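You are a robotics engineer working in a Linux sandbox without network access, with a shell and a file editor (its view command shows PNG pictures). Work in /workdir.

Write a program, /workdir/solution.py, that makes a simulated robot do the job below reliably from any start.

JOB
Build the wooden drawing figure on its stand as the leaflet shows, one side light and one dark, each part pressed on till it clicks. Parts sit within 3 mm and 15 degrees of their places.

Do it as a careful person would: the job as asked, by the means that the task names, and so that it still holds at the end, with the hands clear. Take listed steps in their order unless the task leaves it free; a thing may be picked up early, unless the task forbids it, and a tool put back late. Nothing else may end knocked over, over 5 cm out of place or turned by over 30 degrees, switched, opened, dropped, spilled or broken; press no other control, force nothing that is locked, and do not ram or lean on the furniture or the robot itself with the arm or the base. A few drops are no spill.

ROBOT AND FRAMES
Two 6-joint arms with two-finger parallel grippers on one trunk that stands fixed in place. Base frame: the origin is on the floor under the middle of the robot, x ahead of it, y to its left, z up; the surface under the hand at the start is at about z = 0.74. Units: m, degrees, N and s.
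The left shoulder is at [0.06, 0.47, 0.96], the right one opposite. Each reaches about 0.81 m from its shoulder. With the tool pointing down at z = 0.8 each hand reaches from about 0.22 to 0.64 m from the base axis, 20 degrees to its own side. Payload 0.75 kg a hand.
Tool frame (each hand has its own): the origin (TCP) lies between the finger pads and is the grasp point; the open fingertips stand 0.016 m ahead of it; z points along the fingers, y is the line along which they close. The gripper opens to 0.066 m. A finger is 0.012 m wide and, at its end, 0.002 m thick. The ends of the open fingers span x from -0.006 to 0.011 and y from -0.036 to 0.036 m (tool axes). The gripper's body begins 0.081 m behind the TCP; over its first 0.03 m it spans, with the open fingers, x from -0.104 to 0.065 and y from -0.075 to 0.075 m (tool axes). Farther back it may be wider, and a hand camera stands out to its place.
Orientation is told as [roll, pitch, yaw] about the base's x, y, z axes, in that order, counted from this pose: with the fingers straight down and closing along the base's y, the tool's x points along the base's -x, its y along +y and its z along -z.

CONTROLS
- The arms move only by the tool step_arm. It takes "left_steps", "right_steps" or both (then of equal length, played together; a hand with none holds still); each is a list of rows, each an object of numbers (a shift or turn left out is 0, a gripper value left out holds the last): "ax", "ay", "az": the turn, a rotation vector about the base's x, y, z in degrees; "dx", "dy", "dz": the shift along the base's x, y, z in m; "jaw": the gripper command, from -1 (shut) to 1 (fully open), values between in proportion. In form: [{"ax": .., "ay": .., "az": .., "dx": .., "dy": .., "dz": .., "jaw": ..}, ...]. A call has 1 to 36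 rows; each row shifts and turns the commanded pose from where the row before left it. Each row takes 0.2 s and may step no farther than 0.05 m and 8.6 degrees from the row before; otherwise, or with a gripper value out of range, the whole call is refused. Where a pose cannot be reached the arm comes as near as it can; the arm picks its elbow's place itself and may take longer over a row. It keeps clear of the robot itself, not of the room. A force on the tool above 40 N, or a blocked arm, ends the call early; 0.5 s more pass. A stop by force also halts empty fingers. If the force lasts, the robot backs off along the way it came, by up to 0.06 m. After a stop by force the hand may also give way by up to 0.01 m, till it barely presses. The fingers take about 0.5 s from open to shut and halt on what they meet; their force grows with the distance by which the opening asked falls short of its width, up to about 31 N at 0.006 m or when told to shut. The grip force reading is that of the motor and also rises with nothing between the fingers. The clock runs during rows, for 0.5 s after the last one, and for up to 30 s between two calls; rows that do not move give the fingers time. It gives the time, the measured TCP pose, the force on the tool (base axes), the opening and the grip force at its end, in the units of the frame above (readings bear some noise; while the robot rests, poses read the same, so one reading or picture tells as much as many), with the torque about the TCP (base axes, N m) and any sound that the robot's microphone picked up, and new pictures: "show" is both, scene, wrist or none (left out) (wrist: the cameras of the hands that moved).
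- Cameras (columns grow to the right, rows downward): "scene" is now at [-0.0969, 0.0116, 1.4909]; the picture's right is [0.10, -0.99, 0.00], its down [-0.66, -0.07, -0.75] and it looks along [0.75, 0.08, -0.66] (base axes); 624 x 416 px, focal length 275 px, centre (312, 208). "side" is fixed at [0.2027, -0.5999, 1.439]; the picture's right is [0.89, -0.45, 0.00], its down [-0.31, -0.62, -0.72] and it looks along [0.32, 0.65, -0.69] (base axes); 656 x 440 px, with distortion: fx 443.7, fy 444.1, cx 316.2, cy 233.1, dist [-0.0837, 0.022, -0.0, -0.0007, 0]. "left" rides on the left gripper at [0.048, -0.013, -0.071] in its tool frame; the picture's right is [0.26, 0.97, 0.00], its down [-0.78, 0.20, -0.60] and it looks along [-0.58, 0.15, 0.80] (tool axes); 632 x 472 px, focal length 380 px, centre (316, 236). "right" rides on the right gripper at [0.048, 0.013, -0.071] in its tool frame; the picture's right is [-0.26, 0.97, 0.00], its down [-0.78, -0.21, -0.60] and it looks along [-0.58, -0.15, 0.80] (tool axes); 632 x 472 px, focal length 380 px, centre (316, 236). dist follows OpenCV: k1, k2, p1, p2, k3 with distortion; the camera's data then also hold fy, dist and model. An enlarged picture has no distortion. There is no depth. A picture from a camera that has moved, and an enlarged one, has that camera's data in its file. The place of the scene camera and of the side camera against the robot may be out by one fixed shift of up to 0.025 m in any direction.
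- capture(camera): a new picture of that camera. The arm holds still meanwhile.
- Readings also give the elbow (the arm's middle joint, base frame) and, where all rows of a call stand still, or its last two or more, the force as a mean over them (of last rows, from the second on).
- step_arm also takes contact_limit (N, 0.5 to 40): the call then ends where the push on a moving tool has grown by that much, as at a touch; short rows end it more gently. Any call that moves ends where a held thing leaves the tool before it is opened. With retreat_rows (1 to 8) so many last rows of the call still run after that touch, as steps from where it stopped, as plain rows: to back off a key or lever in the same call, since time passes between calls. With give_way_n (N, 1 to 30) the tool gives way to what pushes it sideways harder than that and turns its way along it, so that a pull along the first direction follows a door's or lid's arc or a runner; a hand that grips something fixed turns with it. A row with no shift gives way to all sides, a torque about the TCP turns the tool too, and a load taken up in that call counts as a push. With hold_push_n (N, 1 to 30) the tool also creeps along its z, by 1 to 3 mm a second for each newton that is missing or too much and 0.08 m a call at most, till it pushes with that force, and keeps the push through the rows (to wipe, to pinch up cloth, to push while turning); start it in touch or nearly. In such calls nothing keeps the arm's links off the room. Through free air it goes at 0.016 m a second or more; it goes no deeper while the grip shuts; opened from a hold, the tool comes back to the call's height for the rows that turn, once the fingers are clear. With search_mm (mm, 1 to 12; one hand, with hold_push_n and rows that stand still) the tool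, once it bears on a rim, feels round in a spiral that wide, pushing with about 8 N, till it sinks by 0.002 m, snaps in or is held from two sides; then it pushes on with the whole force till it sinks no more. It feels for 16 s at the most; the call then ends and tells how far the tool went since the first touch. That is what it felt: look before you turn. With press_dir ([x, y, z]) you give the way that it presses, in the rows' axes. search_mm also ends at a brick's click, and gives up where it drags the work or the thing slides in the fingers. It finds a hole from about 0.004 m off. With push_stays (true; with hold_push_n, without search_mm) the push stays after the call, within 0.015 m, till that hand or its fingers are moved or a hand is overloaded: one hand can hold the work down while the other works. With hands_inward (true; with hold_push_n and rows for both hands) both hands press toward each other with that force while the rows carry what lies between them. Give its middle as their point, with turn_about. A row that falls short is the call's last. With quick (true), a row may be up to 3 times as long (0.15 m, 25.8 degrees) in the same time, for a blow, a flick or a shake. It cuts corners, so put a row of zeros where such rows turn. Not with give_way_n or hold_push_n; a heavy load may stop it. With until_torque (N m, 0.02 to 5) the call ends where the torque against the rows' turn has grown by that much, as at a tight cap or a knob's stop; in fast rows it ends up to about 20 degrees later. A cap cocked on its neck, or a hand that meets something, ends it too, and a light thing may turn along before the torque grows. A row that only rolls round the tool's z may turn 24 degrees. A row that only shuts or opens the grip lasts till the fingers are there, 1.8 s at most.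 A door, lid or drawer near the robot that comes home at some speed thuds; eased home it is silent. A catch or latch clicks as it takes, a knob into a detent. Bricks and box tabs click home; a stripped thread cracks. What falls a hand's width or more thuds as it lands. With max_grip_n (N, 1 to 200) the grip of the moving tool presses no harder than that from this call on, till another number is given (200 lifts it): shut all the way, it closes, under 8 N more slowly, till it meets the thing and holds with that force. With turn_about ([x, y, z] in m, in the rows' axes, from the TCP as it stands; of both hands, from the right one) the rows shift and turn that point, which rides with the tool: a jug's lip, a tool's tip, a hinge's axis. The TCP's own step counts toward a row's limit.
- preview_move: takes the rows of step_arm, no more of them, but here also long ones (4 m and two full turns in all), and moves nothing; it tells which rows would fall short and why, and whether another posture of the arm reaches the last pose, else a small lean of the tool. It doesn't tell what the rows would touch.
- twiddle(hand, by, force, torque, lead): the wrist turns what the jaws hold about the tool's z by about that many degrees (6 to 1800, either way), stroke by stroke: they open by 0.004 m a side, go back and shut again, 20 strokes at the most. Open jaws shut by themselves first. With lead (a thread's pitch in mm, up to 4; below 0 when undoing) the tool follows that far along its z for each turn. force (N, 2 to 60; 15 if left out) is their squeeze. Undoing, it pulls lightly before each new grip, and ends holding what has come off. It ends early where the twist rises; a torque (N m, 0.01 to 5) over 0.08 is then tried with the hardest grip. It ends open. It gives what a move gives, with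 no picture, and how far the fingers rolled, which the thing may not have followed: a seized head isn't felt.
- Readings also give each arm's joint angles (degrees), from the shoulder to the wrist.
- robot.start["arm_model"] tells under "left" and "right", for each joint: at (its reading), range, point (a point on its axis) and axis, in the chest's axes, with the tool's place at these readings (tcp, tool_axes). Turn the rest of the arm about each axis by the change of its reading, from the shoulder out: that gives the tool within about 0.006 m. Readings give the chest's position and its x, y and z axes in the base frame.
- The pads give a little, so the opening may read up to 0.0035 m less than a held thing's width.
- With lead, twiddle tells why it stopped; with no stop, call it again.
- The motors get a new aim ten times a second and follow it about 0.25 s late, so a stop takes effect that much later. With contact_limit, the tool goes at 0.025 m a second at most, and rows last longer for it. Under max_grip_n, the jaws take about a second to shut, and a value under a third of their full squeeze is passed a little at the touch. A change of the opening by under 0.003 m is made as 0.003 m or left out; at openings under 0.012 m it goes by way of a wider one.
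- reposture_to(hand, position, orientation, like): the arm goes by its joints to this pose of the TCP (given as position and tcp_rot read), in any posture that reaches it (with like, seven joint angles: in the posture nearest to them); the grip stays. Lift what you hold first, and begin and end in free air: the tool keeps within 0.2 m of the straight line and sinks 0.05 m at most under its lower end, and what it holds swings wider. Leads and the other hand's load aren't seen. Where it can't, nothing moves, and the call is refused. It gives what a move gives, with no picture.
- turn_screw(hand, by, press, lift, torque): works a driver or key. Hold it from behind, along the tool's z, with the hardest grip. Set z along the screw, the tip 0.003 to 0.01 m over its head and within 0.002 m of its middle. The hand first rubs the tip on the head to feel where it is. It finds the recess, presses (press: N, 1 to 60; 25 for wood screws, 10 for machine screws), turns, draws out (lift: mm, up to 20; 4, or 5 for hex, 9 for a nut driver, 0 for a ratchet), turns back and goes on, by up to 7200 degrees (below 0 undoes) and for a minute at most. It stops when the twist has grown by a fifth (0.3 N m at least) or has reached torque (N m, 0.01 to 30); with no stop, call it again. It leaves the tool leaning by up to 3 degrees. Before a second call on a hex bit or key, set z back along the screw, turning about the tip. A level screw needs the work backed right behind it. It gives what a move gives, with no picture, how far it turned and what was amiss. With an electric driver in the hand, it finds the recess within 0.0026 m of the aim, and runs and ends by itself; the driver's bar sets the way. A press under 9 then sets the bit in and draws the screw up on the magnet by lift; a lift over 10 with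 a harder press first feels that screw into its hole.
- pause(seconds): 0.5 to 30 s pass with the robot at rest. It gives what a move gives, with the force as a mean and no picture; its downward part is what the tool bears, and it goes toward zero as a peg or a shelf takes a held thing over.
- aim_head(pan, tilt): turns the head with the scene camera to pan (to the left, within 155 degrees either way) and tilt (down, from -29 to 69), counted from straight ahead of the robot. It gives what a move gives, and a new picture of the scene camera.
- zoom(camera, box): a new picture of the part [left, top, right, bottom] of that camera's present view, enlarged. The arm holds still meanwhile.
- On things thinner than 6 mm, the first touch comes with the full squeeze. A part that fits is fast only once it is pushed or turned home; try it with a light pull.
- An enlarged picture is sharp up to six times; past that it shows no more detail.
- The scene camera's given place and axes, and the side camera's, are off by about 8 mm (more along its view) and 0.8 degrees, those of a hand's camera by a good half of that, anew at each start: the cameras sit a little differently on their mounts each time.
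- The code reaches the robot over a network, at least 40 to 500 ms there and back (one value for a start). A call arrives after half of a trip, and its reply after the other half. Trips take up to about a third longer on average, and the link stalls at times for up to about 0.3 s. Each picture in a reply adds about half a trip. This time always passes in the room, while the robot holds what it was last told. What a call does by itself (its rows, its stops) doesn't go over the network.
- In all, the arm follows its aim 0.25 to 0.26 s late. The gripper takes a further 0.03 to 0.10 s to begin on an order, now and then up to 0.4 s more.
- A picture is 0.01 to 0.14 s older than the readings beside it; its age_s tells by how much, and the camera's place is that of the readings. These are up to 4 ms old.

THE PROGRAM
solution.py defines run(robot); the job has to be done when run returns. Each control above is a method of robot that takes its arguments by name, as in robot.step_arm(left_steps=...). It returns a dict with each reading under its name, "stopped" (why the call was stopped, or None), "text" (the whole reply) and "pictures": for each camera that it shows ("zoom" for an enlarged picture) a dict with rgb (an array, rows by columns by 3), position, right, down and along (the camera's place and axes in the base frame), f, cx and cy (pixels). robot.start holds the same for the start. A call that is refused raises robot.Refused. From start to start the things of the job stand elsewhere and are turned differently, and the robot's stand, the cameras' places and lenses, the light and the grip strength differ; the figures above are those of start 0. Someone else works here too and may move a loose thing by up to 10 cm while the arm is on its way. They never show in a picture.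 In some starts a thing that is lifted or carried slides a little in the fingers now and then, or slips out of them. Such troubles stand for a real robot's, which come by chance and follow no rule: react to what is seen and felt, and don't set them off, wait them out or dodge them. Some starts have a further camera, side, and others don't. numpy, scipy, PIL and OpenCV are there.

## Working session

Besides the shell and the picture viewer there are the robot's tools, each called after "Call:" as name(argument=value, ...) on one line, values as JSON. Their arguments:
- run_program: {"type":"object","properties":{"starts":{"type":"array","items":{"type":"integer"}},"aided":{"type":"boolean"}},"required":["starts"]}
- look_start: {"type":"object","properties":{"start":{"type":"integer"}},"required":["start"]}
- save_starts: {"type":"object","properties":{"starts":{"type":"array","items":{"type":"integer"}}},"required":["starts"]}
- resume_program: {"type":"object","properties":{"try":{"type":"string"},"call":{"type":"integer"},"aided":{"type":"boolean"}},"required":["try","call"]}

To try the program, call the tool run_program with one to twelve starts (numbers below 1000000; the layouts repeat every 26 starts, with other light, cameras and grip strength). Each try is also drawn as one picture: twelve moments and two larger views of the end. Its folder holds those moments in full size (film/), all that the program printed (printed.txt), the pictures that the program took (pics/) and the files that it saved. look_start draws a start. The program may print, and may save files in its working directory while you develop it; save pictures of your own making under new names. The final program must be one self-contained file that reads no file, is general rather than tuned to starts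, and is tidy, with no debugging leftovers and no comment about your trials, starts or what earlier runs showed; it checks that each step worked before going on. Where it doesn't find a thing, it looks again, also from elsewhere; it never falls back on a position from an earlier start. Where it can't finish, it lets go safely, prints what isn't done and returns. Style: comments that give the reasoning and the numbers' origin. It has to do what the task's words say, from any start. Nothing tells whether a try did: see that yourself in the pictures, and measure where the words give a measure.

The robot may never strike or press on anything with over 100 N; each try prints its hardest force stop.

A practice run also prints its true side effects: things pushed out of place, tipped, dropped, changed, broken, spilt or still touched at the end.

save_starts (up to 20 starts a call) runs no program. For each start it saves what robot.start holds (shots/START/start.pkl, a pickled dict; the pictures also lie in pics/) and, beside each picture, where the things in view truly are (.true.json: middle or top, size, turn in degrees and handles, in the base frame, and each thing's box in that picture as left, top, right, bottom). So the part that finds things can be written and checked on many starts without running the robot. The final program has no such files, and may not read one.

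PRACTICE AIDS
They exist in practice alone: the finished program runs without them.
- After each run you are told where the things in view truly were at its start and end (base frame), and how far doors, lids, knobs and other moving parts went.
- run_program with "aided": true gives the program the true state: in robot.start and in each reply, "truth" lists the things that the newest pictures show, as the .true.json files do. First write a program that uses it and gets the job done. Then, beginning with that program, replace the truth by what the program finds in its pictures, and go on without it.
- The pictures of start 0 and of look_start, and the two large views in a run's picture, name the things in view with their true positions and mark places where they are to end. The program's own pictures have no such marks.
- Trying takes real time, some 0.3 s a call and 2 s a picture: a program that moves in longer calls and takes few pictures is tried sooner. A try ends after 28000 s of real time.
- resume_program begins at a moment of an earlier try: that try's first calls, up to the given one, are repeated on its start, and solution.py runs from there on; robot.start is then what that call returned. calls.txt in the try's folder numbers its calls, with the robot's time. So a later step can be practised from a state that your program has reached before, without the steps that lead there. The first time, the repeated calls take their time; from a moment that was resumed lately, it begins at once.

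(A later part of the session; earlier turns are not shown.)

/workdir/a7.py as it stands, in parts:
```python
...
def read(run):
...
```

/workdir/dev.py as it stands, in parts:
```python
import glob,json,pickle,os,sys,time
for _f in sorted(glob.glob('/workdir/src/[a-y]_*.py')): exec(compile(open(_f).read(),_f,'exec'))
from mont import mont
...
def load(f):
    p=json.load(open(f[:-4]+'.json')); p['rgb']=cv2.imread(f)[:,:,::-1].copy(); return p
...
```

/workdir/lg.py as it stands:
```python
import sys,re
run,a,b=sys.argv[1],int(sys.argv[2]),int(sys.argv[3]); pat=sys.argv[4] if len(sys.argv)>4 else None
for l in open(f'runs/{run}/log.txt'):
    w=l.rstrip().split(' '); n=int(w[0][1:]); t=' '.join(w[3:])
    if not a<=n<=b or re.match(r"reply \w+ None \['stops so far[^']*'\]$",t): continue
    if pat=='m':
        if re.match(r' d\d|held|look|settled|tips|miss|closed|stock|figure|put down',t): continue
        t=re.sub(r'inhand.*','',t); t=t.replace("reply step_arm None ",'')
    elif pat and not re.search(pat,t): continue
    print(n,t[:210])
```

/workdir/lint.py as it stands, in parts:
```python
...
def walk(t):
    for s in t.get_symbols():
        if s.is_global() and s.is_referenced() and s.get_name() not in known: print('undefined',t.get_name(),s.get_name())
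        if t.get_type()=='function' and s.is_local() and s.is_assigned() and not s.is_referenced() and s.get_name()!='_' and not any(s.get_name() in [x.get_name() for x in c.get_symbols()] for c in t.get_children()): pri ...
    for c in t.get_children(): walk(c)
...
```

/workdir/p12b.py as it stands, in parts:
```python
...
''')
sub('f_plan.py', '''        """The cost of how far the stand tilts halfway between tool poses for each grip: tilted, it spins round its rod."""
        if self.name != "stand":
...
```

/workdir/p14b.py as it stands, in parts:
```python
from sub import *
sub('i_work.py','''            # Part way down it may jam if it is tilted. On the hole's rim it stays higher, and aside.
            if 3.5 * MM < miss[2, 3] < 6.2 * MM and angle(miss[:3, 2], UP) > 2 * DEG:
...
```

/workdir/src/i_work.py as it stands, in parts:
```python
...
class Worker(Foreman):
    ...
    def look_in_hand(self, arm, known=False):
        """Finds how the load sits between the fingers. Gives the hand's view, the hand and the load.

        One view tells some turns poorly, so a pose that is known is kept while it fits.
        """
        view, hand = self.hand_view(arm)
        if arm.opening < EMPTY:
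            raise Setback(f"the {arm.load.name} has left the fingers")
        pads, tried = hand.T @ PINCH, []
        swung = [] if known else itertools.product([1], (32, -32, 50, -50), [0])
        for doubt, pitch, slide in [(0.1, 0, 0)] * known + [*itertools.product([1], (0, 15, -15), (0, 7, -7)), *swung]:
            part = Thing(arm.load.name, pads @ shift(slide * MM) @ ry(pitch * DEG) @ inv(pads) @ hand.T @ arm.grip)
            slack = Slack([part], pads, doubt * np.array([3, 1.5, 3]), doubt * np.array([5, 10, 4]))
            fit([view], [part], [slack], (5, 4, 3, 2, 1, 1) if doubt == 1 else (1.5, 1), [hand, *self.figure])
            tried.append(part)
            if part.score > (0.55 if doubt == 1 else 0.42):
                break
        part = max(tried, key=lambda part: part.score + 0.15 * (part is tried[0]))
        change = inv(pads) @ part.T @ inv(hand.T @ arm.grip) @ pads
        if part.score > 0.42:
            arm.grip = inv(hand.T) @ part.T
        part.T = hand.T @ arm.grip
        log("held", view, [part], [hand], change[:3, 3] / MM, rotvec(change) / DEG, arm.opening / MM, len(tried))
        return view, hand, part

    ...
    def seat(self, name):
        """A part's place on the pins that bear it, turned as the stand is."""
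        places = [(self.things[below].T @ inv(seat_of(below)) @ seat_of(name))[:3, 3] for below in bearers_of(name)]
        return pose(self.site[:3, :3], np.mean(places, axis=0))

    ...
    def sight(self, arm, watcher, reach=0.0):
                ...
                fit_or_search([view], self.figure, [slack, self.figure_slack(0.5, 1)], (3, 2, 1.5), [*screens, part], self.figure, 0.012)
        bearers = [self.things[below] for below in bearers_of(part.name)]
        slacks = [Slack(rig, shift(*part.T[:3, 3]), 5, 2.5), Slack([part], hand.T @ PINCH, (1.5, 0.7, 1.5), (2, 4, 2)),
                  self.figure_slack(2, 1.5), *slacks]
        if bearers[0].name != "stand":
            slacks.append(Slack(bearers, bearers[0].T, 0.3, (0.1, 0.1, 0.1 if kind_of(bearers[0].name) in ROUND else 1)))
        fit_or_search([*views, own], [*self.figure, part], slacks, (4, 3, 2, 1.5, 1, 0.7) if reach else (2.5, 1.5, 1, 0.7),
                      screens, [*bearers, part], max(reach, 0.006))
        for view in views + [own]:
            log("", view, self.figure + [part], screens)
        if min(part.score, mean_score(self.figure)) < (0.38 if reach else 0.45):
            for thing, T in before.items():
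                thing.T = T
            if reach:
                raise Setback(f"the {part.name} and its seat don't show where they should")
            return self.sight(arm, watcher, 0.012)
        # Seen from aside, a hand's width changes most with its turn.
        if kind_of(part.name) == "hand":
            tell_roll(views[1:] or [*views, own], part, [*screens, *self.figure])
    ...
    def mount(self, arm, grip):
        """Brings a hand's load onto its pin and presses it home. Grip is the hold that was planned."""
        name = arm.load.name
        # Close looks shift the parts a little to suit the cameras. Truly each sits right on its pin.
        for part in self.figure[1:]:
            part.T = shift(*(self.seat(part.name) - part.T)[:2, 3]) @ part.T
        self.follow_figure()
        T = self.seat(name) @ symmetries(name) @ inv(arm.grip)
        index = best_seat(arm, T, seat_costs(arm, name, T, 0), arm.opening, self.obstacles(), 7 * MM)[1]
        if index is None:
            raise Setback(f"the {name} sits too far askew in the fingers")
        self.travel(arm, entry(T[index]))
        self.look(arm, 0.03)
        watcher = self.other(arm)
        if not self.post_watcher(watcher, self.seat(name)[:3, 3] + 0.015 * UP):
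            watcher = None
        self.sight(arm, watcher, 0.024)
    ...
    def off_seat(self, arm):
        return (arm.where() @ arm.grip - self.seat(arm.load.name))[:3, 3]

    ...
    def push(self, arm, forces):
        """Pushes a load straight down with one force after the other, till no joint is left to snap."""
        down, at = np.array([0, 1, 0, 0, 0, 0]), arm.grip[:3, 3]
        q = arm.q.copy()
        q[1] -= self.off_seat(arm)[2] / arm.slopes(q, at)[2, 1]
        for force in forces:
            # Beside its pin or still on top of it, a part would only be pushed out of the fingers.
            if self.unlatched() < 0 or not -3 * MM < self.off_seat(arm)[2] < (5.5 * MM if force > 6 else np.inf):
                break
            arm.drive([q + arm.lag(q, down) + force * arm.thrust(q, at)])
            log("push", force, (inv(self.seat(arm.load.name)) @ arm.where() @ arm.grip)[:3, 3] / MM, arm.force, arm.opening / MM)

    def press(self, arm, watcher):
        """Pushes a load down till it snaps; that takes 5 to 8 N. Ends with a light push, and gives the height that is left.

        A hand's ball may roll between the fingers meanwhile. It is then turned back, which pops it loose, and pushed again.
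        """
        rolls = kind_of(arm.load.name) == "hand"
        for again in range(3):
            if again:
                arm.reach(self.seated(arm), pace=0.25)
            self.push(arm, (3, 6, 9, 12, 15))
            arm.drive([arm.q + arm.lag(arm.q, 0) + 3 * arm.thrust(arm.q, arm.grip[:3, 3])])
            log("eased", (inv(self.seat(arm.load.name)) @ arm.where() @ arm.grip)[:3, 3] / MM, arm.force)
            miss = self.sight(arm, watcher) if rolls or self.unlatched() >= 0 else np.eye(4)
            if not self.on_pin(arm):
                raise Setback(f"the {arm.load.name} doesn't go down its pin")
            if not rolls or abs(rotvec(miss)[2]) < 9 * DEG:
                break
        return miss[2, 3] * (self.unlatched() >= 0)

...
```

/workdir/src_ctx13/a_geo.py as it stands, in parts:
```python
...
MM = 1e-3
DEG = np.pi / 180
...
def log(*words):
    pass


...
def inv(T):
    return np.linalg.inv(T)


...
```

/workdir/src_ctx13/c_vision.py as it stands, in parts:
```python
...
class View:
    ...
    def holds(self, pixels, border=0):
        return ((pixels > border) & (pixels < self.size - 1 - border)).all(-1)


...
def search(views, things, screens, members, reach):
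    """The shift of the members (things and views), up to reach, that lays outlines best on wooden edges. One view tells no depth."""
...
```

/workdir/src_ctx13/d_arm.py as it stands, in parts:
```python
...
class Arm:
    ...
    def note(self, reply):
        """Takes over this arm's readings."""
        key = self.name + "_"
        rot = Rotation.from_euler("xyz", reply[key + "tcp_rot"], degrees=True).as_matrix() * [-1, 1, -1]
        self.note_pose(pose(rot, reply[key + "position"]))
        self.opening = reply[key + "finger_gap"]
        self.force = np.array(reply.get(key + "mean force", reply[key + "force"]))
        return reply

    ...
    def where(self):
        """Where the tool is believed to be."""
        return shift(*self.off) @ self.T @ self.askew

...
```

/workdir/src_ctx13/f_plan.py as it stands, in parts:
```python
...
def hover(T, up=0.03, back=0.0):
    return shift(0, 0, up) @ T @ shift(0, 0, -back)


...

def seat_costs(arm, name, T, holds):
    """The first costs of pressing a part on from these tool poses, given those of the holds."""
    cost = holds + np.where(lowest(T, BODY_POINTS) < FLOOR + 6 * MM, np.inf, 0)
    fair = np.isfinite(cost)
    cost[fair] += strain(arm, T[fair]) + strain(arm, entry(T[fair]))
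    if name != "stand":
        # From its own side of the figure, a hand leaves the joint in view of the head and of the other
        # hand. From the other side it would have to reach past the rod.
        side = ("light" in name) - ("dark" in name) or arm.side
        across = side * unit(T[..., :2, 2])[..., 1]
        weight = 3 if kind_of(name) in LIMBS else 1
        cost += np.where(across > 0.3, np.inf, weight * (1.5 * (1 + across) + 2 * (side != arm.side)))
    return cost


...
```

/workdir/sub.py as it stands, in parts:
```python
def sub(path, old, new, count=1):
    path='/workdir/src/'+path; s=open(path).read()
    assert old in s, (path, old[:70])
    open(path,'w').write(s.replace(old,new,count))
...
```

```bash
cd /workdir && cat > p14c.py <<'E'
from sub import *
sub('f_plan.py','''def seat_costs(arm, name, T, holds):
    """The first costs of pressing a part on from these tool poses, given those of the holds."""''','''def seat_costs(arm, name, T, holds, stray=17):
    """The first costs of pressing a part on from these tool poses, given those of the holds.

    The hand may stray from the part's own side of the figure by so many degrees.
    """''')
sub('f_plan.py','np.where(across > 0.3, np.inf,','np.where(across > np.sin(stray * DEG), np.inf,')
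sub('i_work.py','seat_costs(arm, name, T, 0), arm.opening','seat_costs(arm, name, T, 0, 30), arm.opening')
sub('i_work.py','''A hand's ball may roll between the fingers meanwhile. It is then turned back, which pops it loose, and pushed again.''','''A hand's ball may roll between the fingers meanwhile. It is then turned back, and pushed again if that has loosened it.''')
E
python3 p14c.py; cat src/a_geo.py | head -60; cat lint.py
```

```text
import collections
import copy
import functools
import itertools

import cv2
import numpy as np
from scipy.sparse.csgraph import dijkstra
from scipy.spatial import ConvexHull, KDTree
from scipy.spatial.transform import Rotation

MM = 1e-3
DEG = np.pi / 180
UP = np.array([0.0, 0.0, 1.0])
ORIGIN = np.zeros(3)
# Chance keeps a second try at something from being just like the first.
RANDOM = np.random.default_rng(0)


def log(*words):
    pass


# ---------------------------------------------------------------------------
# Poses (4 x 4 matrices)
# ---------------------------------------------------------------------------

def unit(v):
    v = np.asarray(v, float)
    return v / (np.linalg.norm(v, axis=-1, keepdims=True) + 1e-12)


def pose(rot=None, at=(0, 0, 0)):
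    out = np.eye(4)
    if rot is not None:
        out[:3, :3] = rot
    out[:3, 3] = at
    return out


def shift(x=0.0, y=0.0, z=0.0):
    return pose(None, (x, y, z))


def turn(vector, about=(0, 0, 0)):
    """The turn by a rotation vector about a point."""
    rot = cv2.Rodrigues(np.array(vector, float))[0]
    return pose(rot, about - rot @ np.asarray(about, float))


def rx(angle):
    return turn((angle, 0, 0))


def ry(angle):
    return turn((0, angle, 0))


def rz(angle):
    return turn((0, 0, angle))
import ast,sys,builtins,symtable
src=open(sys.argv[1]).read(); top=symtable.symtable(src,'x','exec')
known={s.get_name() for s in top.get_symbols() if s.is_assigned() or s.is_imported() or s.is_namespace()}|set(dir(builtins))
def walk(t):
    for s in t.get_symbols():
        if s.is_global() and s.is_referenced() and s.get_name() not in known: print('undefined',t.get_name(),s.get_name())
        if t.get_type()=='function' and s.is_local() and s.is_assigned() and not s.is_referenced() and s.get_name()!='_' and not any(s.get_name() in [x.get_name() for x in c.get_symbols()] for c in t.get_children()): print('unused',t.get_name(),s.get_name())
    for c in t.get_children(): walk(c)
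walk(top)
tree=ast.parse(src); used={n.attr for n in ast.walk(tree) if isinstance(n,ast.Attribute)}|{n.id for n in ast.walk(tree) if isinstance(n,ast.Name) and isinstance(n.ctx,ast.Load)}
for n in ast.walk(tree):
    if isinstance(n,(ast.FunctionDef,ast.ClassDef)) and n.name not in used and not n.name.startswith('__'): print('never used',n.name)
for s in top.get_symbols():
    if s.get_name() not in used: print('unused global',s.get_name())
```

```bash
cd /workdir && python3 lg.py 042_start53 568 630 'sight|closed|push|STEP|BUILT|SETB|reply|dip|down|eased|held' | cut -c1-200 | sed -e 's/ off \[.*//'; python3 lg.py 042_start56 1125 1160 'sight|closed|push|STEP|BUILT|SETB|reply|dip|down|eased|held' | cut -c1-200 | sed -e 's/ off \[.*//'
```

```text
573 dip [0.0 -0.5 5.6] [4.6 3.9 4.1]
574 down [1.3 -0.6 1.7] [5.5 4.7 5.3]
575 held d230 ch:0.68 [-0.0 -0.1 -0.0] [-0.1 1.6 -0.1] 30.20 1
577 sight [0.1 -0.3 0.5] [-0.3 0.3 -0.2]
579 push 3 [-2.0 -0.1 -0.2] [1.0 1.0 7.3] 30.10
580 push 6 [-1.6 -0.3 -0.2] [-9.5 -8.3 6.4] 30.10
581 push 9 [-2.0 -0.4 -1.4] [3.7 2.4 14.7] 29.90
582 push 12 [-1.2 -1.3 -13.6] [9.4 8.3 13.5] 26.90
583 eased [-2.0 -1.4 -13.9] [4.7 4.0 6.7]
584 held d234 ch:0.73 [6.1 0.2 -12.9] [-0.6 -0.1 -0.0] 26.60 2
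586 sight [0.1 -0.4 0.4] [-0.4 0.3 -0.0]
594 held d238 ch:0.64 [-0.5 0.1 0.5] [0.3 0.6 -0.2] 31.30 1
596 sight [-0.1 -0.4 0.5] [-0.5 0.3 0.1]
597 push 3 [-1.0 -0.4 0.2] [5.0 4.3 11.1] 31.30
598 push 6 [-0.7 -0.7 -0.2] [-3.5 -3.3 7.9] 31.30
599 push 9 [-1.0 -0.8 -2.5] [-8.4 -5.0 10.4] 31.00
600 push 12 [-2.0 -1.3 -8.7] [0.2 1.9 13.3] 29.20
601 eased [-2.1 -1.3 -8.8] [12.7 11.6 6.3]
602 held d242 ch:0.62 [3.8 -0.1 -8.8] [1.3 0.0 1.2] 28.90 2
604 sight [-0.0 -0.5 0.5] [-0.6 0.4 0.1]
608 BUILT chest 0 [0.0 -0.0 0.1]
608 STEP head left 0.40 True False [0.0 0.0] True [-0.0 -8.8 -4.7] [0.0 4.7 -8.8]
618 closed 5 28.10 27.40
619 closed 200 27.50 27.40
621 held d249 he:0.79 [-0.3 -0.1 0.5] [-0.5 1.5 -0.3] 27.50 1
628 held d253 he:0.80 [0.0 -0.0 0.1] [-0.1 0.1 0.1] 27.50 1
630 sight [-27.1 4.1 46.0] [-0.4 -1.0 1.1]
1125 dip [-0.5 0.5 5.6] [-10.4 -7.7 1.3]
1126 down [-0.8 0.4 5.3] [-4.6 -3.7 4.9]
1127 push 3 [-1.8 1.8 3.9] [-10.6 -9.3 4.7] 11.00
1128 held d448 dafa:0.71 [0.1 0.1 0.1] [-0.1 -0.8 0.4] 11.00 1
1130 sight [0.2 -0.0 0.5] [-2.9 -4.6 0.3]
1132 push 3 [0.1 0.2 -0.1] [-10.0 -10.1 4.6] 10.90
1133 push 6 [0.3 1.3 -0.4] [-9.7 -8.4 7.7] 10.90
1134 push 9 [0.7 2.8 -0.6] [-6.5 -6.7 12.7] 10.90
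1135 push 12 [0.8 3.2 -0.7] [-8.5 -9.7 15.0] 10.90
1136 push 15 [1.3 4.0 -0.9] [-9.7 -9.2 18.3] 10.90
1137 eased [1.2 4.1 0.3] [-9.5 -6.3 0.7]
1138 held d452 dafa:0.70 [0.1 -0.0 0.0] [0.0 0.2 -0.0] 10.90 1
1140 sight [0.2 -0.1 1.4] [-3.3 -5.4 -2.8]
1148 held d456 dafa:0.49 [-0.0 0.1 0.0] [0.1 -0.7 0.2] 9.00 1
1150 sight [-0.2 -0.0 2.6] [-0.5 -0.2 -0.9]
1151 push 3 [-1.5 1.0 1.0] [-11.1 -10.3 4.5] 9.00
1152 push 6 [-0.9 1.7 0.3] [-9.0 -8.0 8.3] 9.00
1153 reply step_arm None ['heard: snap']
1153 push 9 [-0.3 2.4 -0.6] [-3.8 -3.8 12.1] 9.00
1154 eased [-0.3 2.4 -0.3] [-8.0 -6.5 1.1]
1158 BUILT dark forearm 0 [-0.0 0.0 -0.0]
1158 STEP light hand left 9.73 True False [1.0 0.0] True [9.3 -0.8 -3.5] [-3.5 0.3 -9.4]
```

```bash
cd /workdir && cat > p14d.py <<'E'
from sub import *
sub('i_work.py','''            log("push", force, (inv(self.seat(arm.load.name)) @ arm.where() @ arm.grip)[:3, 3] / MM, arm.force, arm.opening / MM)
''','''            log("push", force, (inv(self.seat(arm.load.name)) @ arm.where() @ arm.grip)[:3, 3] / MM, arm.force, arm.opening / MM)
            # A part that has borne 6 N on its pin can't sink below its seat; it is the fingers that have slid down.
            if force > 6 and self.off_seat(arm)[2] < -3 * MM:
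                arm.grip = inv(arm.where()) @ hover(arm.where() @ arm.grip, -self.off_seat(arm)[2])
                break
''')
s=open('src/a_geo.py').read()
s='''"""Builds the wooden drawing figure on its stand.

The parts are found by fitting their outlines to enlarged pictures. The stand is set between the arms,
and the parts follow in the leaflet's order. A part that no hand can both take and press on is first put
down where one can. The arms are some millimetres and degrees off their readings, so every part is
measured against its pin, by the head's camera and by both hands' cameras, before it is lowered on and
pushed till it snaps. After a setback the hands are cleared, the table is surveyed anew, and the work goes on.
"""

'''+s
open('src/a_geo.py','w').write(s)
E
python3 p14d.py; cat > final.py <<'E'
"""Writes the tidy single file: the sources without the logging."""
import ast,glob,re,sys
src=''.join(open(f).read() for f in sorted(glob.glob('/workdir/src/[a-y]_*.py')))
def drop(a):
    global src
    assert src.count(a)==1,a
    src=src.replace(a,'')
drop('def log(*words):\n    pass\n\n\n')
drop('''        for view in views + [own]:
            log("", view, self.figure + [part], screens)
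''')
drop('        change = inv(pads) @ part.T @ inv(hand.T @ arm.grip) @ pads\n')
drop('        self.force = np.array(reply.get(key + "mean force", reply[key + "force"]))\n')
lines=src.split('\n'); gone=set()
for n in ast.walk(ast.parse(src)):
    if isinstance(n,ast.Expr) and isinstance(n.value,ast.Call) and getattr(n.value.func,'id','')=='log': gone|=set(range(n.lineno-1,n.end_lineno))
src='\n'.join(l for i,l in enumerate(lines) if i not in gone).rstrip()+'\n'
ast.parse(src); assert not re.search(r'(?<!np\.)\blog\(',src)
open(sys.argv[1],'w').write(src)
E
python3 final.py /tmp/final.py && python3 lint.py /tmp/final.py; wc /tmp/final.py; awk 'length>140' /tmp/final.py | wc -l; ./build.sh e10.py
```

```text
unused bearers_of other
unused fingers side
unused fit sign
unused guesses k
unused second_guess at
unused flanks inner
unused flanks x
unused flanks y
unused flanks along
unused begin T
unused take_stock held
unused clearings goal
unused put_aside middle
never used run
unused global run
  2677  18403 140633 /tmp/final.py
1
```

Call:
run_program(starts=[52,80,59,60,65,68,69,70])

```text
start 52: the program ran to its end; ended at 1648 s after 1036 calls; force stops 0; side effects: none; picture: runs/045_start52/film.png
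truly, at the start (base frame, m): weighted figure stand middle [0.429, 0.042, 0.83], turned -4.0 degrees; light foot middle [0.331, 0.053, 0.758], turned 141.0 degrees; light shin middle [0.421, 0.201, 0.757], turned 92.0 degrees; light thigh middle [0.516, 0.306, 0.759], turned -137.0 degrees; dark foot middle [0.402, -0.054, 0.758], turned -41.0 degrees; dark shin middle [0.375, -0.212, 0.757], turned 57.0 degrees; dark thigh middle [0.362, -0.314, 0.75], turned -137.0 degrees; hips middle [0.59, 0.074, 0.756], turned 18.0 degrees; chest middle [0.585, -0.201, 0.76], turned -49.0 degrees; head middle [0.527, 0.24, 0.772], turned -90.0 degrees; light upper arm middle [0.341, 0.36, 0.748], turned 51.0 degrees; light forearm middle [0.477, 0.22, 0.755], turned 61.0 degrees; light hand middle [0.575, 0.325, 0.746], turned 73.0 degrees; dark upper arm middle [0.457, -0.132, 0.757], turned 116.0 degrees; dark forearm middle [0.408, -0.161, 0.755], turned 128.0 degrees; dark hand middle [0.328, -0.255, 0.755], turned -14.0 degrees
truly, at the end (base frame, m): weighted figure stand middle [0.429, -0.001, 0.83], turned -93.0 degrees; light foot middle [0.42, 0.019, 0.781], turned -96.0 degrees; light shin middle [0.43, 0.018, 0.817], turned 68.0 degrees; light thigh middle [0.43, 0.018, 0.876], turned 71.0 degrees; dark foot middle [0.417, -0.02, 0.781], turned -93.0 degrees; dark shin middle [0.428, -0.02, 0.817], turned -75.0 degrees; dark thigh middle [0.428, -0.02, 0.876], turned -78.0 degrees; hips middle [0.429, -0.001, 0.924], turned 87.0 degrees; chest middle [0.429, -0.001, 0.972], turned -93.0 degrees; head middle [0.429, -0.001, 1.024], turned -108.0 degrees; light upper arm middle [0.431, 0.036, 1.024], turned 69.0 degrees; light forearm middle [0.431, 0.036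, 1.066], turned 72.0 degrees; light hand middle [0.431, 0.036, 1.098], turned 86.0 degrees; dark upper arm middle [0.427, -0.038, 1.024], turned -106.0 degrees; dark forearm middle [0.427, -0.038, 1.066], turned -82.0 degrees; dark hand middle [0.427, -0.038, 1.098], turned 84.0 degrees
Setback at the light hand: the light hand doesn't go down its pin.
  at call 909
All parts are on their pins, but 1 of them weren't heard to click.
1036 calls 3466 s

start 80: the program ran to its end; ended at 1343 s after 976 calls; force stops 3, the hardest at 40 N; side effects: none; picture: runs/045_start80/film.png
truly, at the start (base frame, m): weighted figure stand middle [0.629, -0.102, 0.828], turned 177.0 degrees; light foot middle [0.39, 0.455, 0.749], turned -170.0 degrees; light shin middle [0.446, 0.364, 0.757], turned -5.0 degrees; light thigh middle [0.507, 0.345, 0.759], turned -89.0 degrees; dark foot middle [0.482, -0.113, 0.758], turned 69.0 degrees; dark shin middle [0.401, -0.077, 0.757], turned 83.0 degrees; dark thigh middle [0.545, 0.057, 0.759], turned -28.0 degrees; hips middle [0.644, 0.125, 0.755], turned 175.0 degrees; chest middle [0.404, 0.115, 0.764], turned 106.0 degrees; head middle [0.577, 0.34, 0.772], turned -90.0 degrees; light upper arm middle [0.667, 0.22, 0.748], turned 22.0 degrees; light forearm middle [0.665, 0.354, 0.746], turned 176.0 degrees; light hand middle [0.62, 0.389, 0.753], turned -95.0 degrees; dark upper arm middle [0.498, 0.093, 0.757], turned -70.0 degrees; dark forearm middle [0.467, -0.027, 0.755], turned 53.0 degrees; dark hand middle [0.44, -0.237, 0.746], turned 123.0 degrees
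truly, at the end (base frame, m): weighted figure stand middle [0.427, 0.008, 0.83], turned -87.0 degrees; light foot middle [0.416, 0.027, 0.781], turned -86.0 degrees; light shin middle [0.426, 0.027, 0.817], turned 108.0 degrees; light thigh middle [0.426, 0.027, 0.876], turned 49.0 degrees; dark foot middle [0.418, -0.011, 0.781], turned -86.0 degrees; dark shin middle [0.428, -0.01, 0.817], turned -112.0 degrees; dark thigh middle [0.428, -0.01, 0.876], turned -80.0 degrees; hips middle [0.427, 0.008, 0.924], turned 91.0 degrees; chest middle [0.427, 0.008, 0.972], turned -86.0 degrees; head middle [0.427, 0.008, 1.024], turned 130.0 degrees; light upper arm middle [0.425, 0.045, 1.024], turned 24.0 degrees; light forearm middle [0.425, 0.045, 1.066], turned 107.0 degrees; light hand middle [0.425, 0.045, 1.098], turned 93.0 degrees; dark upper arm middle [0.429, -0.028, 1.024], turned -149.0 degrees; dark forearm middle [0.429, -0.028, 1.066], turned -98.0 degrees; dark hand middle [0.429, -0.028, 1.098], turned 99.0 degrees
Setback at the stand: the right arm was stopped (stopped in row 3 (right hand): the force on the tool passed its limit at 40 N (the readings are from after the stop); the commanded pose is now the measured one).
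  at call 124
Setback at the stand: the right arm was stopped (stopped in row 4 (right hand): the force on the tool passed its limit at 40 N (the readings are from after the stop); the commanded pose is now the measured one).
  at call 128
Setback at the stand: the right arm was stopped (stopped in row 8 (right hand): the force on the tool passed its limit at 40 N (the readings are from after the stop); the commanded pose is now the measured one).
  at call 132
The figure is built; every part was heard to click.
976 calls 2931 s

start 59: the program ran to its end; ended at 1530 s after 943 calls; force stops 0; side effects: none; picture: runs/045_start59/film.png
truly, at the start (base frame, m): weighted figure stand middle [0.462, -0.08, 0.83], turned -90.0 degrees; light foot middle [0.595, -0.126, 0.749], turned -37.0 degrees; light shin middle [0.44, 0.14, 0.757], turned -41.0 degrees; light thigh middle [0.344, 0.2, 0.759], turned 99.0 degrees; dark foot middle [0.34, -0.303, 0.758], turned 46.0 degrees; dark shin middle [0.457, -0.318, 0.757], turned -88.0 degrees; dark thigh middle [0.624, -0.265, 0.75], turned -148.0 degrees; hips middle [0.555, -0.022, 0.764], turned -96.0 degrees; chest middle [0.325, -0.439, 0.755], turned 173.0 degrees; head middle [0.527, 0.14, 0.772], turned -90.0 degrees; light upper arm middle [0.274, -0.191, 0.748], turned 173.0 degrees; light forearm middle [0.52, 0.19, 0.755], turned -11.0 degrees; light hand middle [0.606, 0.147, 0.746], turned -54.0 degrees; dark upper arm middle [0.464, -0.21, 0.757], turned 180.0 degrees; dark forearm middle [0.396, -0.306, 0.755], turned 59.0 degrees; dark hand middle [0.491, -0.348, 0.755], turned 151.0 degrees
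truly, at the end (base frame, m): weighted figure stand middle [0.464, -0.079, 0.83], turned -88.0 degrees; light foot middle [0.453, -0.06, 0.781], turned -87.0 degrees; light shin middle [0.463, -0.06, 0.817], turned 97.0 degrees; light thigh middle [0.463, -0.06, 0.876], turned 76.0 degrees; dark foot middle [0.454, -0.098, 0.781], turned -88.0 degrees; dark shin middle [0.465, -0.098, 0.817], turned -108.0 degrees; dark thigh middle [0.465, -0.098, 0.876], turned -61.0 degrees; hips middle [0.464, -0.079, 0.924], turned 92.0 degrees; chest middle [0.464, -0.079, 0.972], turned -88.0 degrees; head middle [0.464, -0.079, 1.024], turned -155.0 degrees; light upper arm middle [0.462, -0.042, 1.024], turned 80.0 degrees; light forearm middle [0.462, -0.042, 1.066], turned 66.0 degrees; light hand middle [0.462, -0.042, 1.098], turned 98.0 degrees; dark upper arm middle [0.465, -0.116, 1.024], turned -71.0 degrees; dark forearm middle [0.465, -0.116, 1.066], turned -71.0 degrees; dark hand middle [0.465, -0.116, 1.098], turned 92.0 degrees
The figure is built; every part was heard to click.
943 calls 3120 s

start 60: the program ran to its end; ended at 1725 s after 1084 calls; force stops 0; side effects: none; picture: runs/045_start60/film.png
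truly, at the start (base frame, m): weighted figure stand middle [0.462, -0.03, 0.83], turned -90.0 degrees; light foot middle [0.314, -0.187, 0.757], turned -179.0 degrees; light shin middle [0.299, 0.116, 0.751], turned -129.0 degrees; light thigh middle [0.588, 0.242, 0.755], turned 43.0 degrees; dark foot middle [0.367, -0.14, 0.761], turned -90.0 degrees; dark shin middle [0.473, -0.182, 0.757], turned -74.0 degrees; dark thigh middle [0.539, -0.12, 0.759], turned -72.0 degrees; hips middle [0.581, -0.009, 0.756], turned -107.0 degrees; chest middle [0.307, 0.021, 0.76], turned -159.0 degrees; head middle [0.527, 0.19, 0.772], turned -90.0 degrees; light upper arm middle [0.443, 0.294, 0.748], turned 34.0 degrees; light forearm middle [0.53, 0.149, 0.755], turned -23.0 degrees; light hand middle [0.29, 0.238, 0.746], turned -171.0 degrees; dark upper arm middle [0.344, -0.105, 0.757], turned -82.0 degrees; dark forearm middle [0.404, -0.186, 0.755], turned 29.0 degrees; dark hand middle [0.576, -0.197, 0.751], turned -104.0 degrees
truly, at the end (base frame, m): weighted figure stand middle [0.451, 0.019, 0.832], turned -88.0 degrees; light foot middle [0.44, 0.041, 0.784], turned -91.0 degrees; light shin middle [0.451, 0.039, 0.82], turned -30.0 degrees; light thigh middle [0.452, 0.035, 0.879], turned 107.0 degrees; dark foot middle [0.441, 0.002, 0.782], turned -87.0 degrees; dark shin middle [0.451, 0.001, 0.818], turned -70.0 degrees; dark thigh middle [0.45, -0.003, 0.877], turned -55.0 degrees; hips middle [0.451, 0.013, 0.926], turned 83.0 degrees; chest middle [0.451, 0.01, 0.974], turned -91.0 degrees; head middle [0.451, 0.007, 1.026], turned -98.0 degrees; light upper arm middle [0.452, 0.044, 1.028], turned 71.0 degrees; light forearm middle [0.452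, 0.042, 1.07], turned 105.0 degrees; light hand middle [0.452, 0.04, 1.102], turned 91.0 degrees; dark upper arm middle [0.451, -0.03, 1.023], turned -75.0 degrees; dark forearm middle [0.451, -0.032, 1.065], turned -93.0 degrees; dark hand middle [0.451, -0.034, 1.097], turned 85.0 degrees
Setback at the dark hand: the dark hand and its seat don't show where they should.
  at call 994
The figure is built; every part was heard to click.
1084 calls 3752 s

start 65: the program ran to its end; ended at 1558 s after 1073 calls; force stops 0; side effects: none; picture: runs/045_start65/film.png
truly, at the start (base frame, m): weighted figure stand middle [0.596, 0.168, 0.826], turned -29.0 degrees; light foot middle [0.293, 0.08, 0.749], turned -48.0 degrees; light shin middle [0.363, 0.315, 0.757], turned 178.0 degrees; light thigh middle [0.523, 0.335, 0.759], turned 48.0 degrees; dark foot middle [0.345, -0.058, 0.758], turned 110.0 degrees; dark shin middle [0.44, 0.0, 0.757], turned -58.0 degrees; dark thigh middle [0.35, -0.265, 0.75], turned 166.0 degrees; hips middle [0.365, 0.081, 0.764], turned 86.0 degrees; chest middle [0.56, -0.211, 0.763], turned -107.0 degrees; head middle [0.527, 0.29, 0.772], turned -90.0 degrees; light upper arm middle [0.454, 0.416, 0.748], turned -22.0 degrees; light forearm middle [0.434, 0.21, 0.755], turned 12.0 degrees; light hand middle [0.606, 0.295, 0.746], turned 133.0 degrees; dark upper arm middle [0.449, -0.144, 0.757], turned 42.0 degrees; dark forearm middle [0.426, -0.085, 0.755], turned 6.0 degrees; dark hand middle [0.426, -0.277, 0.746], turned 177.0 degrees
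truly, at the end (base frame, m): weighted figure stand middle [0.364, -0.037, 0.83], turned -93.0 degrees; light foot middle [0.354, -0.017, 0.781], turned -93.0 degrees; light shin middle [0.365, -0.018, 0.817], turned 72.0 degrees; light thigh middle [0.365, -0.018, 0.876], turned 73.0 degrees; dark foot middle [0.353, -0.055, 0.781], turned -95.0 degrees; dark shin middle [0.363, -0.056, 0.817], turned -81.0 degrees; dark thigh middle [0.362, -0.056, 0.876], turned -76.0 degrees; hips middle [0.364, -0.037, 0.924], turned 83.0 degrees; chest middle [0.364, -0.037, 0.972], turned -94.0 degrees; head middle [0.364, -0.037, 1.024], turned -105.0 degrees; light upper arm middle [0.366, 0.0, 1.024], turned 94.0 degrees; light forearm middle [0.366, 0.0, 1.066], turned 102.0 degrees; light hand middle [0.366, 0.0, 1.098], turned 88.0 degrees; dark upper arm middle [0.361, -0.074, 1.024], turned -101.0 degrees; dark forearm middle [0.361, -0.074, 1.066], turned -88.0 degrees; dark hand middle [0.361, -0.074, 1.098], turned 84.0 degrees
Setback at the stand: the right arm was stopped (stopped in row 6 (right hand): the held thing left the tool; the commanded pose is now the measured one).
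  at call 72
Setback at the dark hand: the dark hand doesn't go down its pin.
  at call 986
The figure is built. Pressed home and seen to be so, though no click was heard: light forearm
1073 calls 3307 s

start 68: the program ran to its end; ended at 1272 s after 855 calls; force stops 0; side effects: none; picture: runs/045_start68/film.png
truly, at the start (base frame, m): weighted figure stand middle [0.461, 0.027, 0.83], turned -95.0 degrees; light foot middle [0.59, 0.042, 0.749], turned 13.0 degrees; light shin middle [0.42, 0.231, 0.757], turned 115.0 degrees; light thigh middle [0.382, 0.318, 0.759], turned 79.0 degrees; dark foot middle [0.347, -0.043, 0.758], turned -140.0 degrees; dark shin middle [0.357, -0.161, 0.757], turned 99.0 degrees; dark thigh middle [0.347, -0.244, 0.759], turned 50.0 degrees; hips middle [0.311, 0.098, 0.759], turned -165.0 degrees; chest middle [0.547, -0.128, 0.763], turned -97.0 degrees; head middle [0.545, 0.241, 0.772], turned -95.0 degrees; light upper arm middle [0.423, 0.352, 0.748], turned 117.0 degrees; light forearm middle [0.574, 0.305, 0.755], turned 36.0 degrees; light hand middle [0.532, 0.312, 0.755], turned -100.0 degrees; dark upper arm middle [0.439, -0.081, 0.777], turned -95.0 degrees; dark forearm middle [0.401, -0.073, 0.755], turned 0.0 degrees; dark hand middle [0.486, -0.231, 0.755], turned 140.0 degrees
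truly, at the end (base frame, m): weighted figure stand middle [0.461, 0.027, 0.83], turned -95.0 degrees; light foot middle [0.453, 0.047, 0.781], turned -95.0 degrees; light shin middle [0.463, 0.046, 0.817], turned 80.0 degrees; light thigh middle [0.463, 0.046, 0.876], turned 72.0 degrees; dark foot middle [0.449, 0.009, 0.781], turned -94.0 degrees; dark shin middle [0.459, 0.008, 0.817], turned -101.0 degrees; dark thigh middle [0.459, 0.008, 0.876], turned -70.0 degrees; hips middle [0.461, 0.027, 0.924], turned 86.0 degrees; chest middle [0.461, 0.027, 0.972], turned -95.0 degrees; head middle [0.461, 0.027, 1.024], turned 170.0 degrees; light upper arm middle [0.464, 0.064, 1.024], turned 129.0 degrees; light forearm middle [0.464, 0.064, 1.066], turned 108.0 degrees; light hand middle [0.464, 0.064, 1.098], turned 90.0 degrees; dark upper arm middle [0.458, -0.01, 1.024], turned -68.0 degrees; dark forearm middle [0.458, -0.01, 1.066], turned -110.0 degrees; dark hand middle [0.458, -0.01, 1.098], turned 85.0 degrees
The figure is built; every part was heard to click.
855 calls 2553 s

start 69: the program ran to its end; ended at 1611 s after 959 calls; force stops 0; side effects: figure dark hand is still touched; picture: runs/045_start69/film.png
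truly, at the start (base frame, m): weighted figure stand middle [0.468, 0.033, 0.83], turned -89.0 degrees; light foot middle [0.292, -0.009, 0.749], turned -55.0 degrees; light shin middle [0.292, 0.147, 0.749], turned 78.0 degrees; light thigh middle [0.615, 0.23, 0.75], turned 63.0 degrees; dark foot middle [0.403, -0.085, 0.758], turned 88.0 degrees; dark shin middle [0.413, -0.187, 0.757], turned 98.0 degrees; dark thigh middle [0.348, -0.25, 0.759], turned -71.0 degrees; hips middle [0.594, 0.017, 0.755], turned -123.0 degrees; chest middle [0.63, -0.138, 0.755], turned -78.0 degrees; head middle [0.529, 0.254, 0.772], turned -89.0 degrees; light upper arm middle [0.596, -0.046, 0.751], turned 70.0 degrees; light forearm middle [0.274, 0.288, 0.746], turned 119.0 degrees; light hand middle [0.483, 0.306, 0.755], turned -35.0 degrees; dark upper arm middle [0.369, -0.172, 0.757], turned 104.0 degrees; dark forearm middle [0.379, -0.008, 0.755], turned 68.0 degrees; dark hand middle [0.367, 0.103, 0.755], turned -167.0 degrees
truly, at the end (base frame, m): weighted figure stand middle [0.471, 0.033, 0.83], turned -87.0 degrees; light foot middle [0.46, 0.051, 0.781], turned -87.0 degrees; light shin middle [0.47, 0.052, 0.817], turned 74.0 degrees; light thigh middle [0.47, 0.052, 0.876], turned 106.0 degrees; dark foot middle [0.462, 0.014, 0.781], turned -92.0 degrees; dark shin middle [0.472, 0.014, 0.817], turned -73.0 degrees; dark thigh middle [0.472, 0.014, 0.876], turned -69.0 degrees; hips middle [0.471, 0.033, 0.924], turned 93.0 degrees; chest middle [0.471, 0.033, 0.972], turned -86.0 degrees; head middle [0.471, 0.033, 1.024], turned -83.0 degrees; light upper arm middle [0.469, 0.07, 1.024], turned 15.0 degrees; light forearm middle [0.469, 0.07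, 1.066], turned 84.0 degrees; light hand middle [0.469, 0.07, 1.098], turned 102.0 degrees; dark upper arm middle [0.473, -0.004, 1.024], turned -70.0 degrees; dark forearm middle [0.473, -0.004, 1.066], turned -103.0 degrees; dark hand middle [0.406, 0.248, 0.806], turned 111.0 degrees
Setback at the light upper arm: the left arm was stopped (stopped in row 4 (left hand): the held thing left the tool; the commanded pose is now the measured one).
  at call 591
Setback at the dark hand: the dark hand sits too far askew in the fingers.
  at call 862
Setback at the dark hand: the left arm was stopped (stopped in row 36 (left hand): the arm was blocked; the commanded pose is now the measured one).
  at call 911
Setback at the dark hand: the left arm was stopped (out of reach).
  at call 915
Setback at the dark hand: the left arm was stopped (out of reach).
  at call 919
Setback at the dark hand: the left arm was stopped (out of reach).
  at call 923
Setback at the dark hand: the dark hand sits too far askew in the fingers.
  at call 959
959 calls 3087 s

start 70: the program ran to its end; ended at 1780 s after 1001 calls; force stops 0; side effects: none; picture: runs/045_start70/film.png
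truly, at the start (base frame, m): weighted figure stand middle [0.533, 0.087, 0.83], turned -2.0 degrees; light foot middle [0.402, 0.402, 0.749], turned 103.0 degrees; light shin middle [0.424, 0.31, 0.757], turned -85.0 degrees; light thigh middle [0.6, 0.248, 0.75], turned -70.0 degrees; dark foot middle [0.332, -0.02, 0.758], turned 53.0 degrees; dark shin middle [0.391, -0.119, 0.757], turned -6.0 degrees; dark thigh middle [0.494, -0.254, 0.754], turned -162.0 degrees; hips middle [0.359, 0.101, 0.764], turned 75.0 degrees; chest middle [0.556, 0.185, 0.764], turned 162.0 degrees; head middle [0.527, 0.29, 0.772], turned -90.0 degrees; light upper arm middle [0.623, -0.038, 0.748], turned -160.0 degrees; light forearm middle [0.593, 0.36, 0.746], turned 14.0 degrees; light hand middle [0.599, 0.299, 0.746], turned -11.0 degrees; dark upper arm middle [0.44, -0.061, 0.757], turned -21.0 degrees; dark forearm middle [0.342, -0.112, 0.755], turned 6.0 degrees; dark hand middle [0.56, -0.009, 0.754], turned -79.0 degrees
truly, at the end (base frame, m): weighted figure stand middle [0.421, 0.021, 0.83], turned -97.0 degrees; light foot middle [0.413, 0.041, 0.781], turned -97.0 degrees; light shin middle [0.424, 0.039, 0.817], turned 108.0 degrees; light thigh middle [0.424, 0.039, 0.876], turned 116.0 degrees; dark foot middle [0.409, 0.003, 0.781], turned -96.0 degrees; dark shin middle [0.419, 0.002, 0.817], turned -64.0 degrees; dark thigh middle [0.419, 0.002, 0.876], turned 89.0 degrees; hips middle [0.421, 0.021, 0.924], turned 84.0 degrees; chest middle [0.421, 0.021, 0.972], turned -97.0 degrees; head middle [0.421, 0.021, 1.024], turned -91.0 degrees; light upper arm middle [0.426, 0.057, 1.024], turned -25.0 degrees; light forearm middle [0.426, 0.057,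 1.066], turned 109.0 degrees; light hand middle [0.426, 0.057, 1.098], turned 86.0 degrees; dark upper arm middle [0.417, -0.016, 1.024], turned -99.0 degrees; dark forearm middle [0.417, -0.016, 1.066], turned -68.0 degrees; dark hand middle [0.417, -0.016, 1.098], turned 82.0 degrees
The figure is built; every part was heard to click.
1001 calls 3465 s
```

```bash
cd /workdir; python3 lg.py 045_start69 790 960 'sight|closed|STEP|BUILT|SETB|reply|held|put down|stock|miss|roll' | cut -c1-260 | sed -e 's/ off \[.*//'
```

```text
793 BUILT dark forearm 0 [-0.0 0.0 -0.0]
793 STEP light hand left 9.09 True False [1.0 0.0] True [9.2 -1.9 -3.5] [-3.4 0.7 -9.4]
802 miss [-0.1 -0.8 0.1] [-0.0 0.0 0.2] tips 0.61 lean [-4.6 -6.7 0.0]
803 closed 5 12.80 12.09
804 closed 200 12.20 12.09
806 held d345 liha:0.80 [0.2 -0.5 -0.1] [1.2 0.2 -0.3] 12.20 1
813 held d349 liha:0.80 [0.0 0.1 -0.0] [0.0 -0.0 -0.1] 12.20 1
815 roll 0.90 0.82 0.89 0.71 0.42 -0.01
815 sight [-8.1 -35.2 50.6] [-0.4 -5.4 -2.8]
819 held d353 liha:0.80 [0.0 0.0 -0.0] [-0.0 0.0 -0.0] 12.20 1
821 roll 0.84 0.85 0.79 0.56 0.52 0.62
821 sight [-2.3 1.5 12.9] [2.1 4.6 2.2]
829 held d357 liha:0.71 [-0.1 0.0 -0.0] [0.0 0.2 -0.1] 12.10 1
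831 roll 0.89 0.83 0.88 0.56 0.52 0.45
831 sight [-0.5 -0.4 10.7] [-0.2 1.0 0.0]
834 held d361 liha:0.69 [0.0 0.0 -0.0] [0.0 -0.0 -0.1] 12.10 1
836 roll 0.89 0.86 0.85 0.56 0.54 0.69
836 sight [0.4 -0.1 1.2] [-0.6 1.7 2.1]
839 reply step_arm None ['heard: snap']
841 held d365 liha:0.65 [-0.0 0.1 -0.1] [0.1 -0.5 -0.4] 11.90 1
843 roll 0.88 0.84 0.78 0.62 0.53 2.26
843 sight [0.2 0.7 -0.1] [0.5 1.1 8.9]
847 BUILT light hand 0 [0.0 0.0 8.9]
847 STEP dark hand left 14.08 True False [0.0 0.0] True [9.5 3.0 -0.1] [-0.1 -0.0 -10.0]
857 miss [0.8 0.6 0.7] [0.0 0.2 -0.2] tips 1.48 lean [-2.0 7.9 0.0]
858 closed 5 12.40 12.32
859 closed 200 11.90 12.32
861 held d372 daha:0.79 [1.6 0.2 0.6] [1.3 -5.5 -0.2] 11.90 1
862 SETBACK the dark hand sits too far askew in the fingers
871 put down 1 [0.1 -0.4 -0.9] [-8.7 4.6 1.9]
883 stock doubtful [] MISSING []
883 STEP dark hand left 12.45 True False [0.0 0.0] True [9.3 2.9 2.5] [2.4 0.7 -9.7]
893 miss [0.6 -1.8 1.7] [0.2 -0.2 -0.2] tips 2.66 lean [7.7 2.5 -0.0]
894 closed 5 12.40 12.42
895 closed 200 11.80 12.42
897 held d382 daha:0.84 [-1.2 0.5 -0.4] [2.2 -6.5 1.1] 11.80 1
903 held d386 daha:0.20 [-0.1 0.0 -0.0] [-0.0 -0.0 -0.0] 11.80 10
905 roll 0.87 0.54 0.88 0.38 0.86 -7.33
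905 sight [15.6 -47.4 28.6] [1.5 -3.0 -15.1]
909 reply step_arm stopped in row 36 (left hand): the arm was blocked; the commanded pose is now the measured one ['stops so far: 1', 'stopped in row 36 (left hand): the arm was blocked; the commanded pose is now t
911 SETBACK the left arm was stopped (stopped in row 36 (left hand): the arm was blocked; the commanded pose is now the measured one)
915 reply step_arm None ['left hand out of reach, approached as far as the arm can: row 3 (row 3: joint 3 at its end (1 is at the shoulder); short by 0.013 m and 7.0 degrees)', 'stops so far: 1']
915 SETBACK the left arm was stopped (out of reach)
919 reply step_arm None ['left hand out of reach, approached as far as the arm can: row 3 (row 3: joint 3 at its end (1 is at the shoulder); short by 0.009 m and 3.0 degrees)', 'stops so far: 1']
919 SETBACK the left arm was stopped (out of reach)
923 reply step_arm None ['left hand out of reach, approached as far as the arm can: row 2 (row 2: joint 3 at its end (1 is at the shoulder); short by 0.009 m and 3.0 degrees)', 'stops so far: 1']
923 SETBACK the left arm was stopped (out of reach)
934 put down 1 [-1.2 2.9 2.8] [-12.4 9.5 14.9]
946 stock doubtful [] MISSING []
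946 STEP dark hand left 13.97 True False [0.0 0.0] True [9.2 3.1 2.5] [-2.4 -0.8 9.7]
954 miss [-0.1 -0.7 0.8] [-0.0 0.2 0.5] tips 1.68 lean [7.6 2.7 -0.0]
955 closed 5 12.40 12.42
956 closed 200 11.80 12.42
958 held d398 daha:0.87 [1.7 -0.1 0.1] [-5.1 1.6 -3.1] 11.80 1
959 SETBACK the dark hand sits too far askew in the fingers
```

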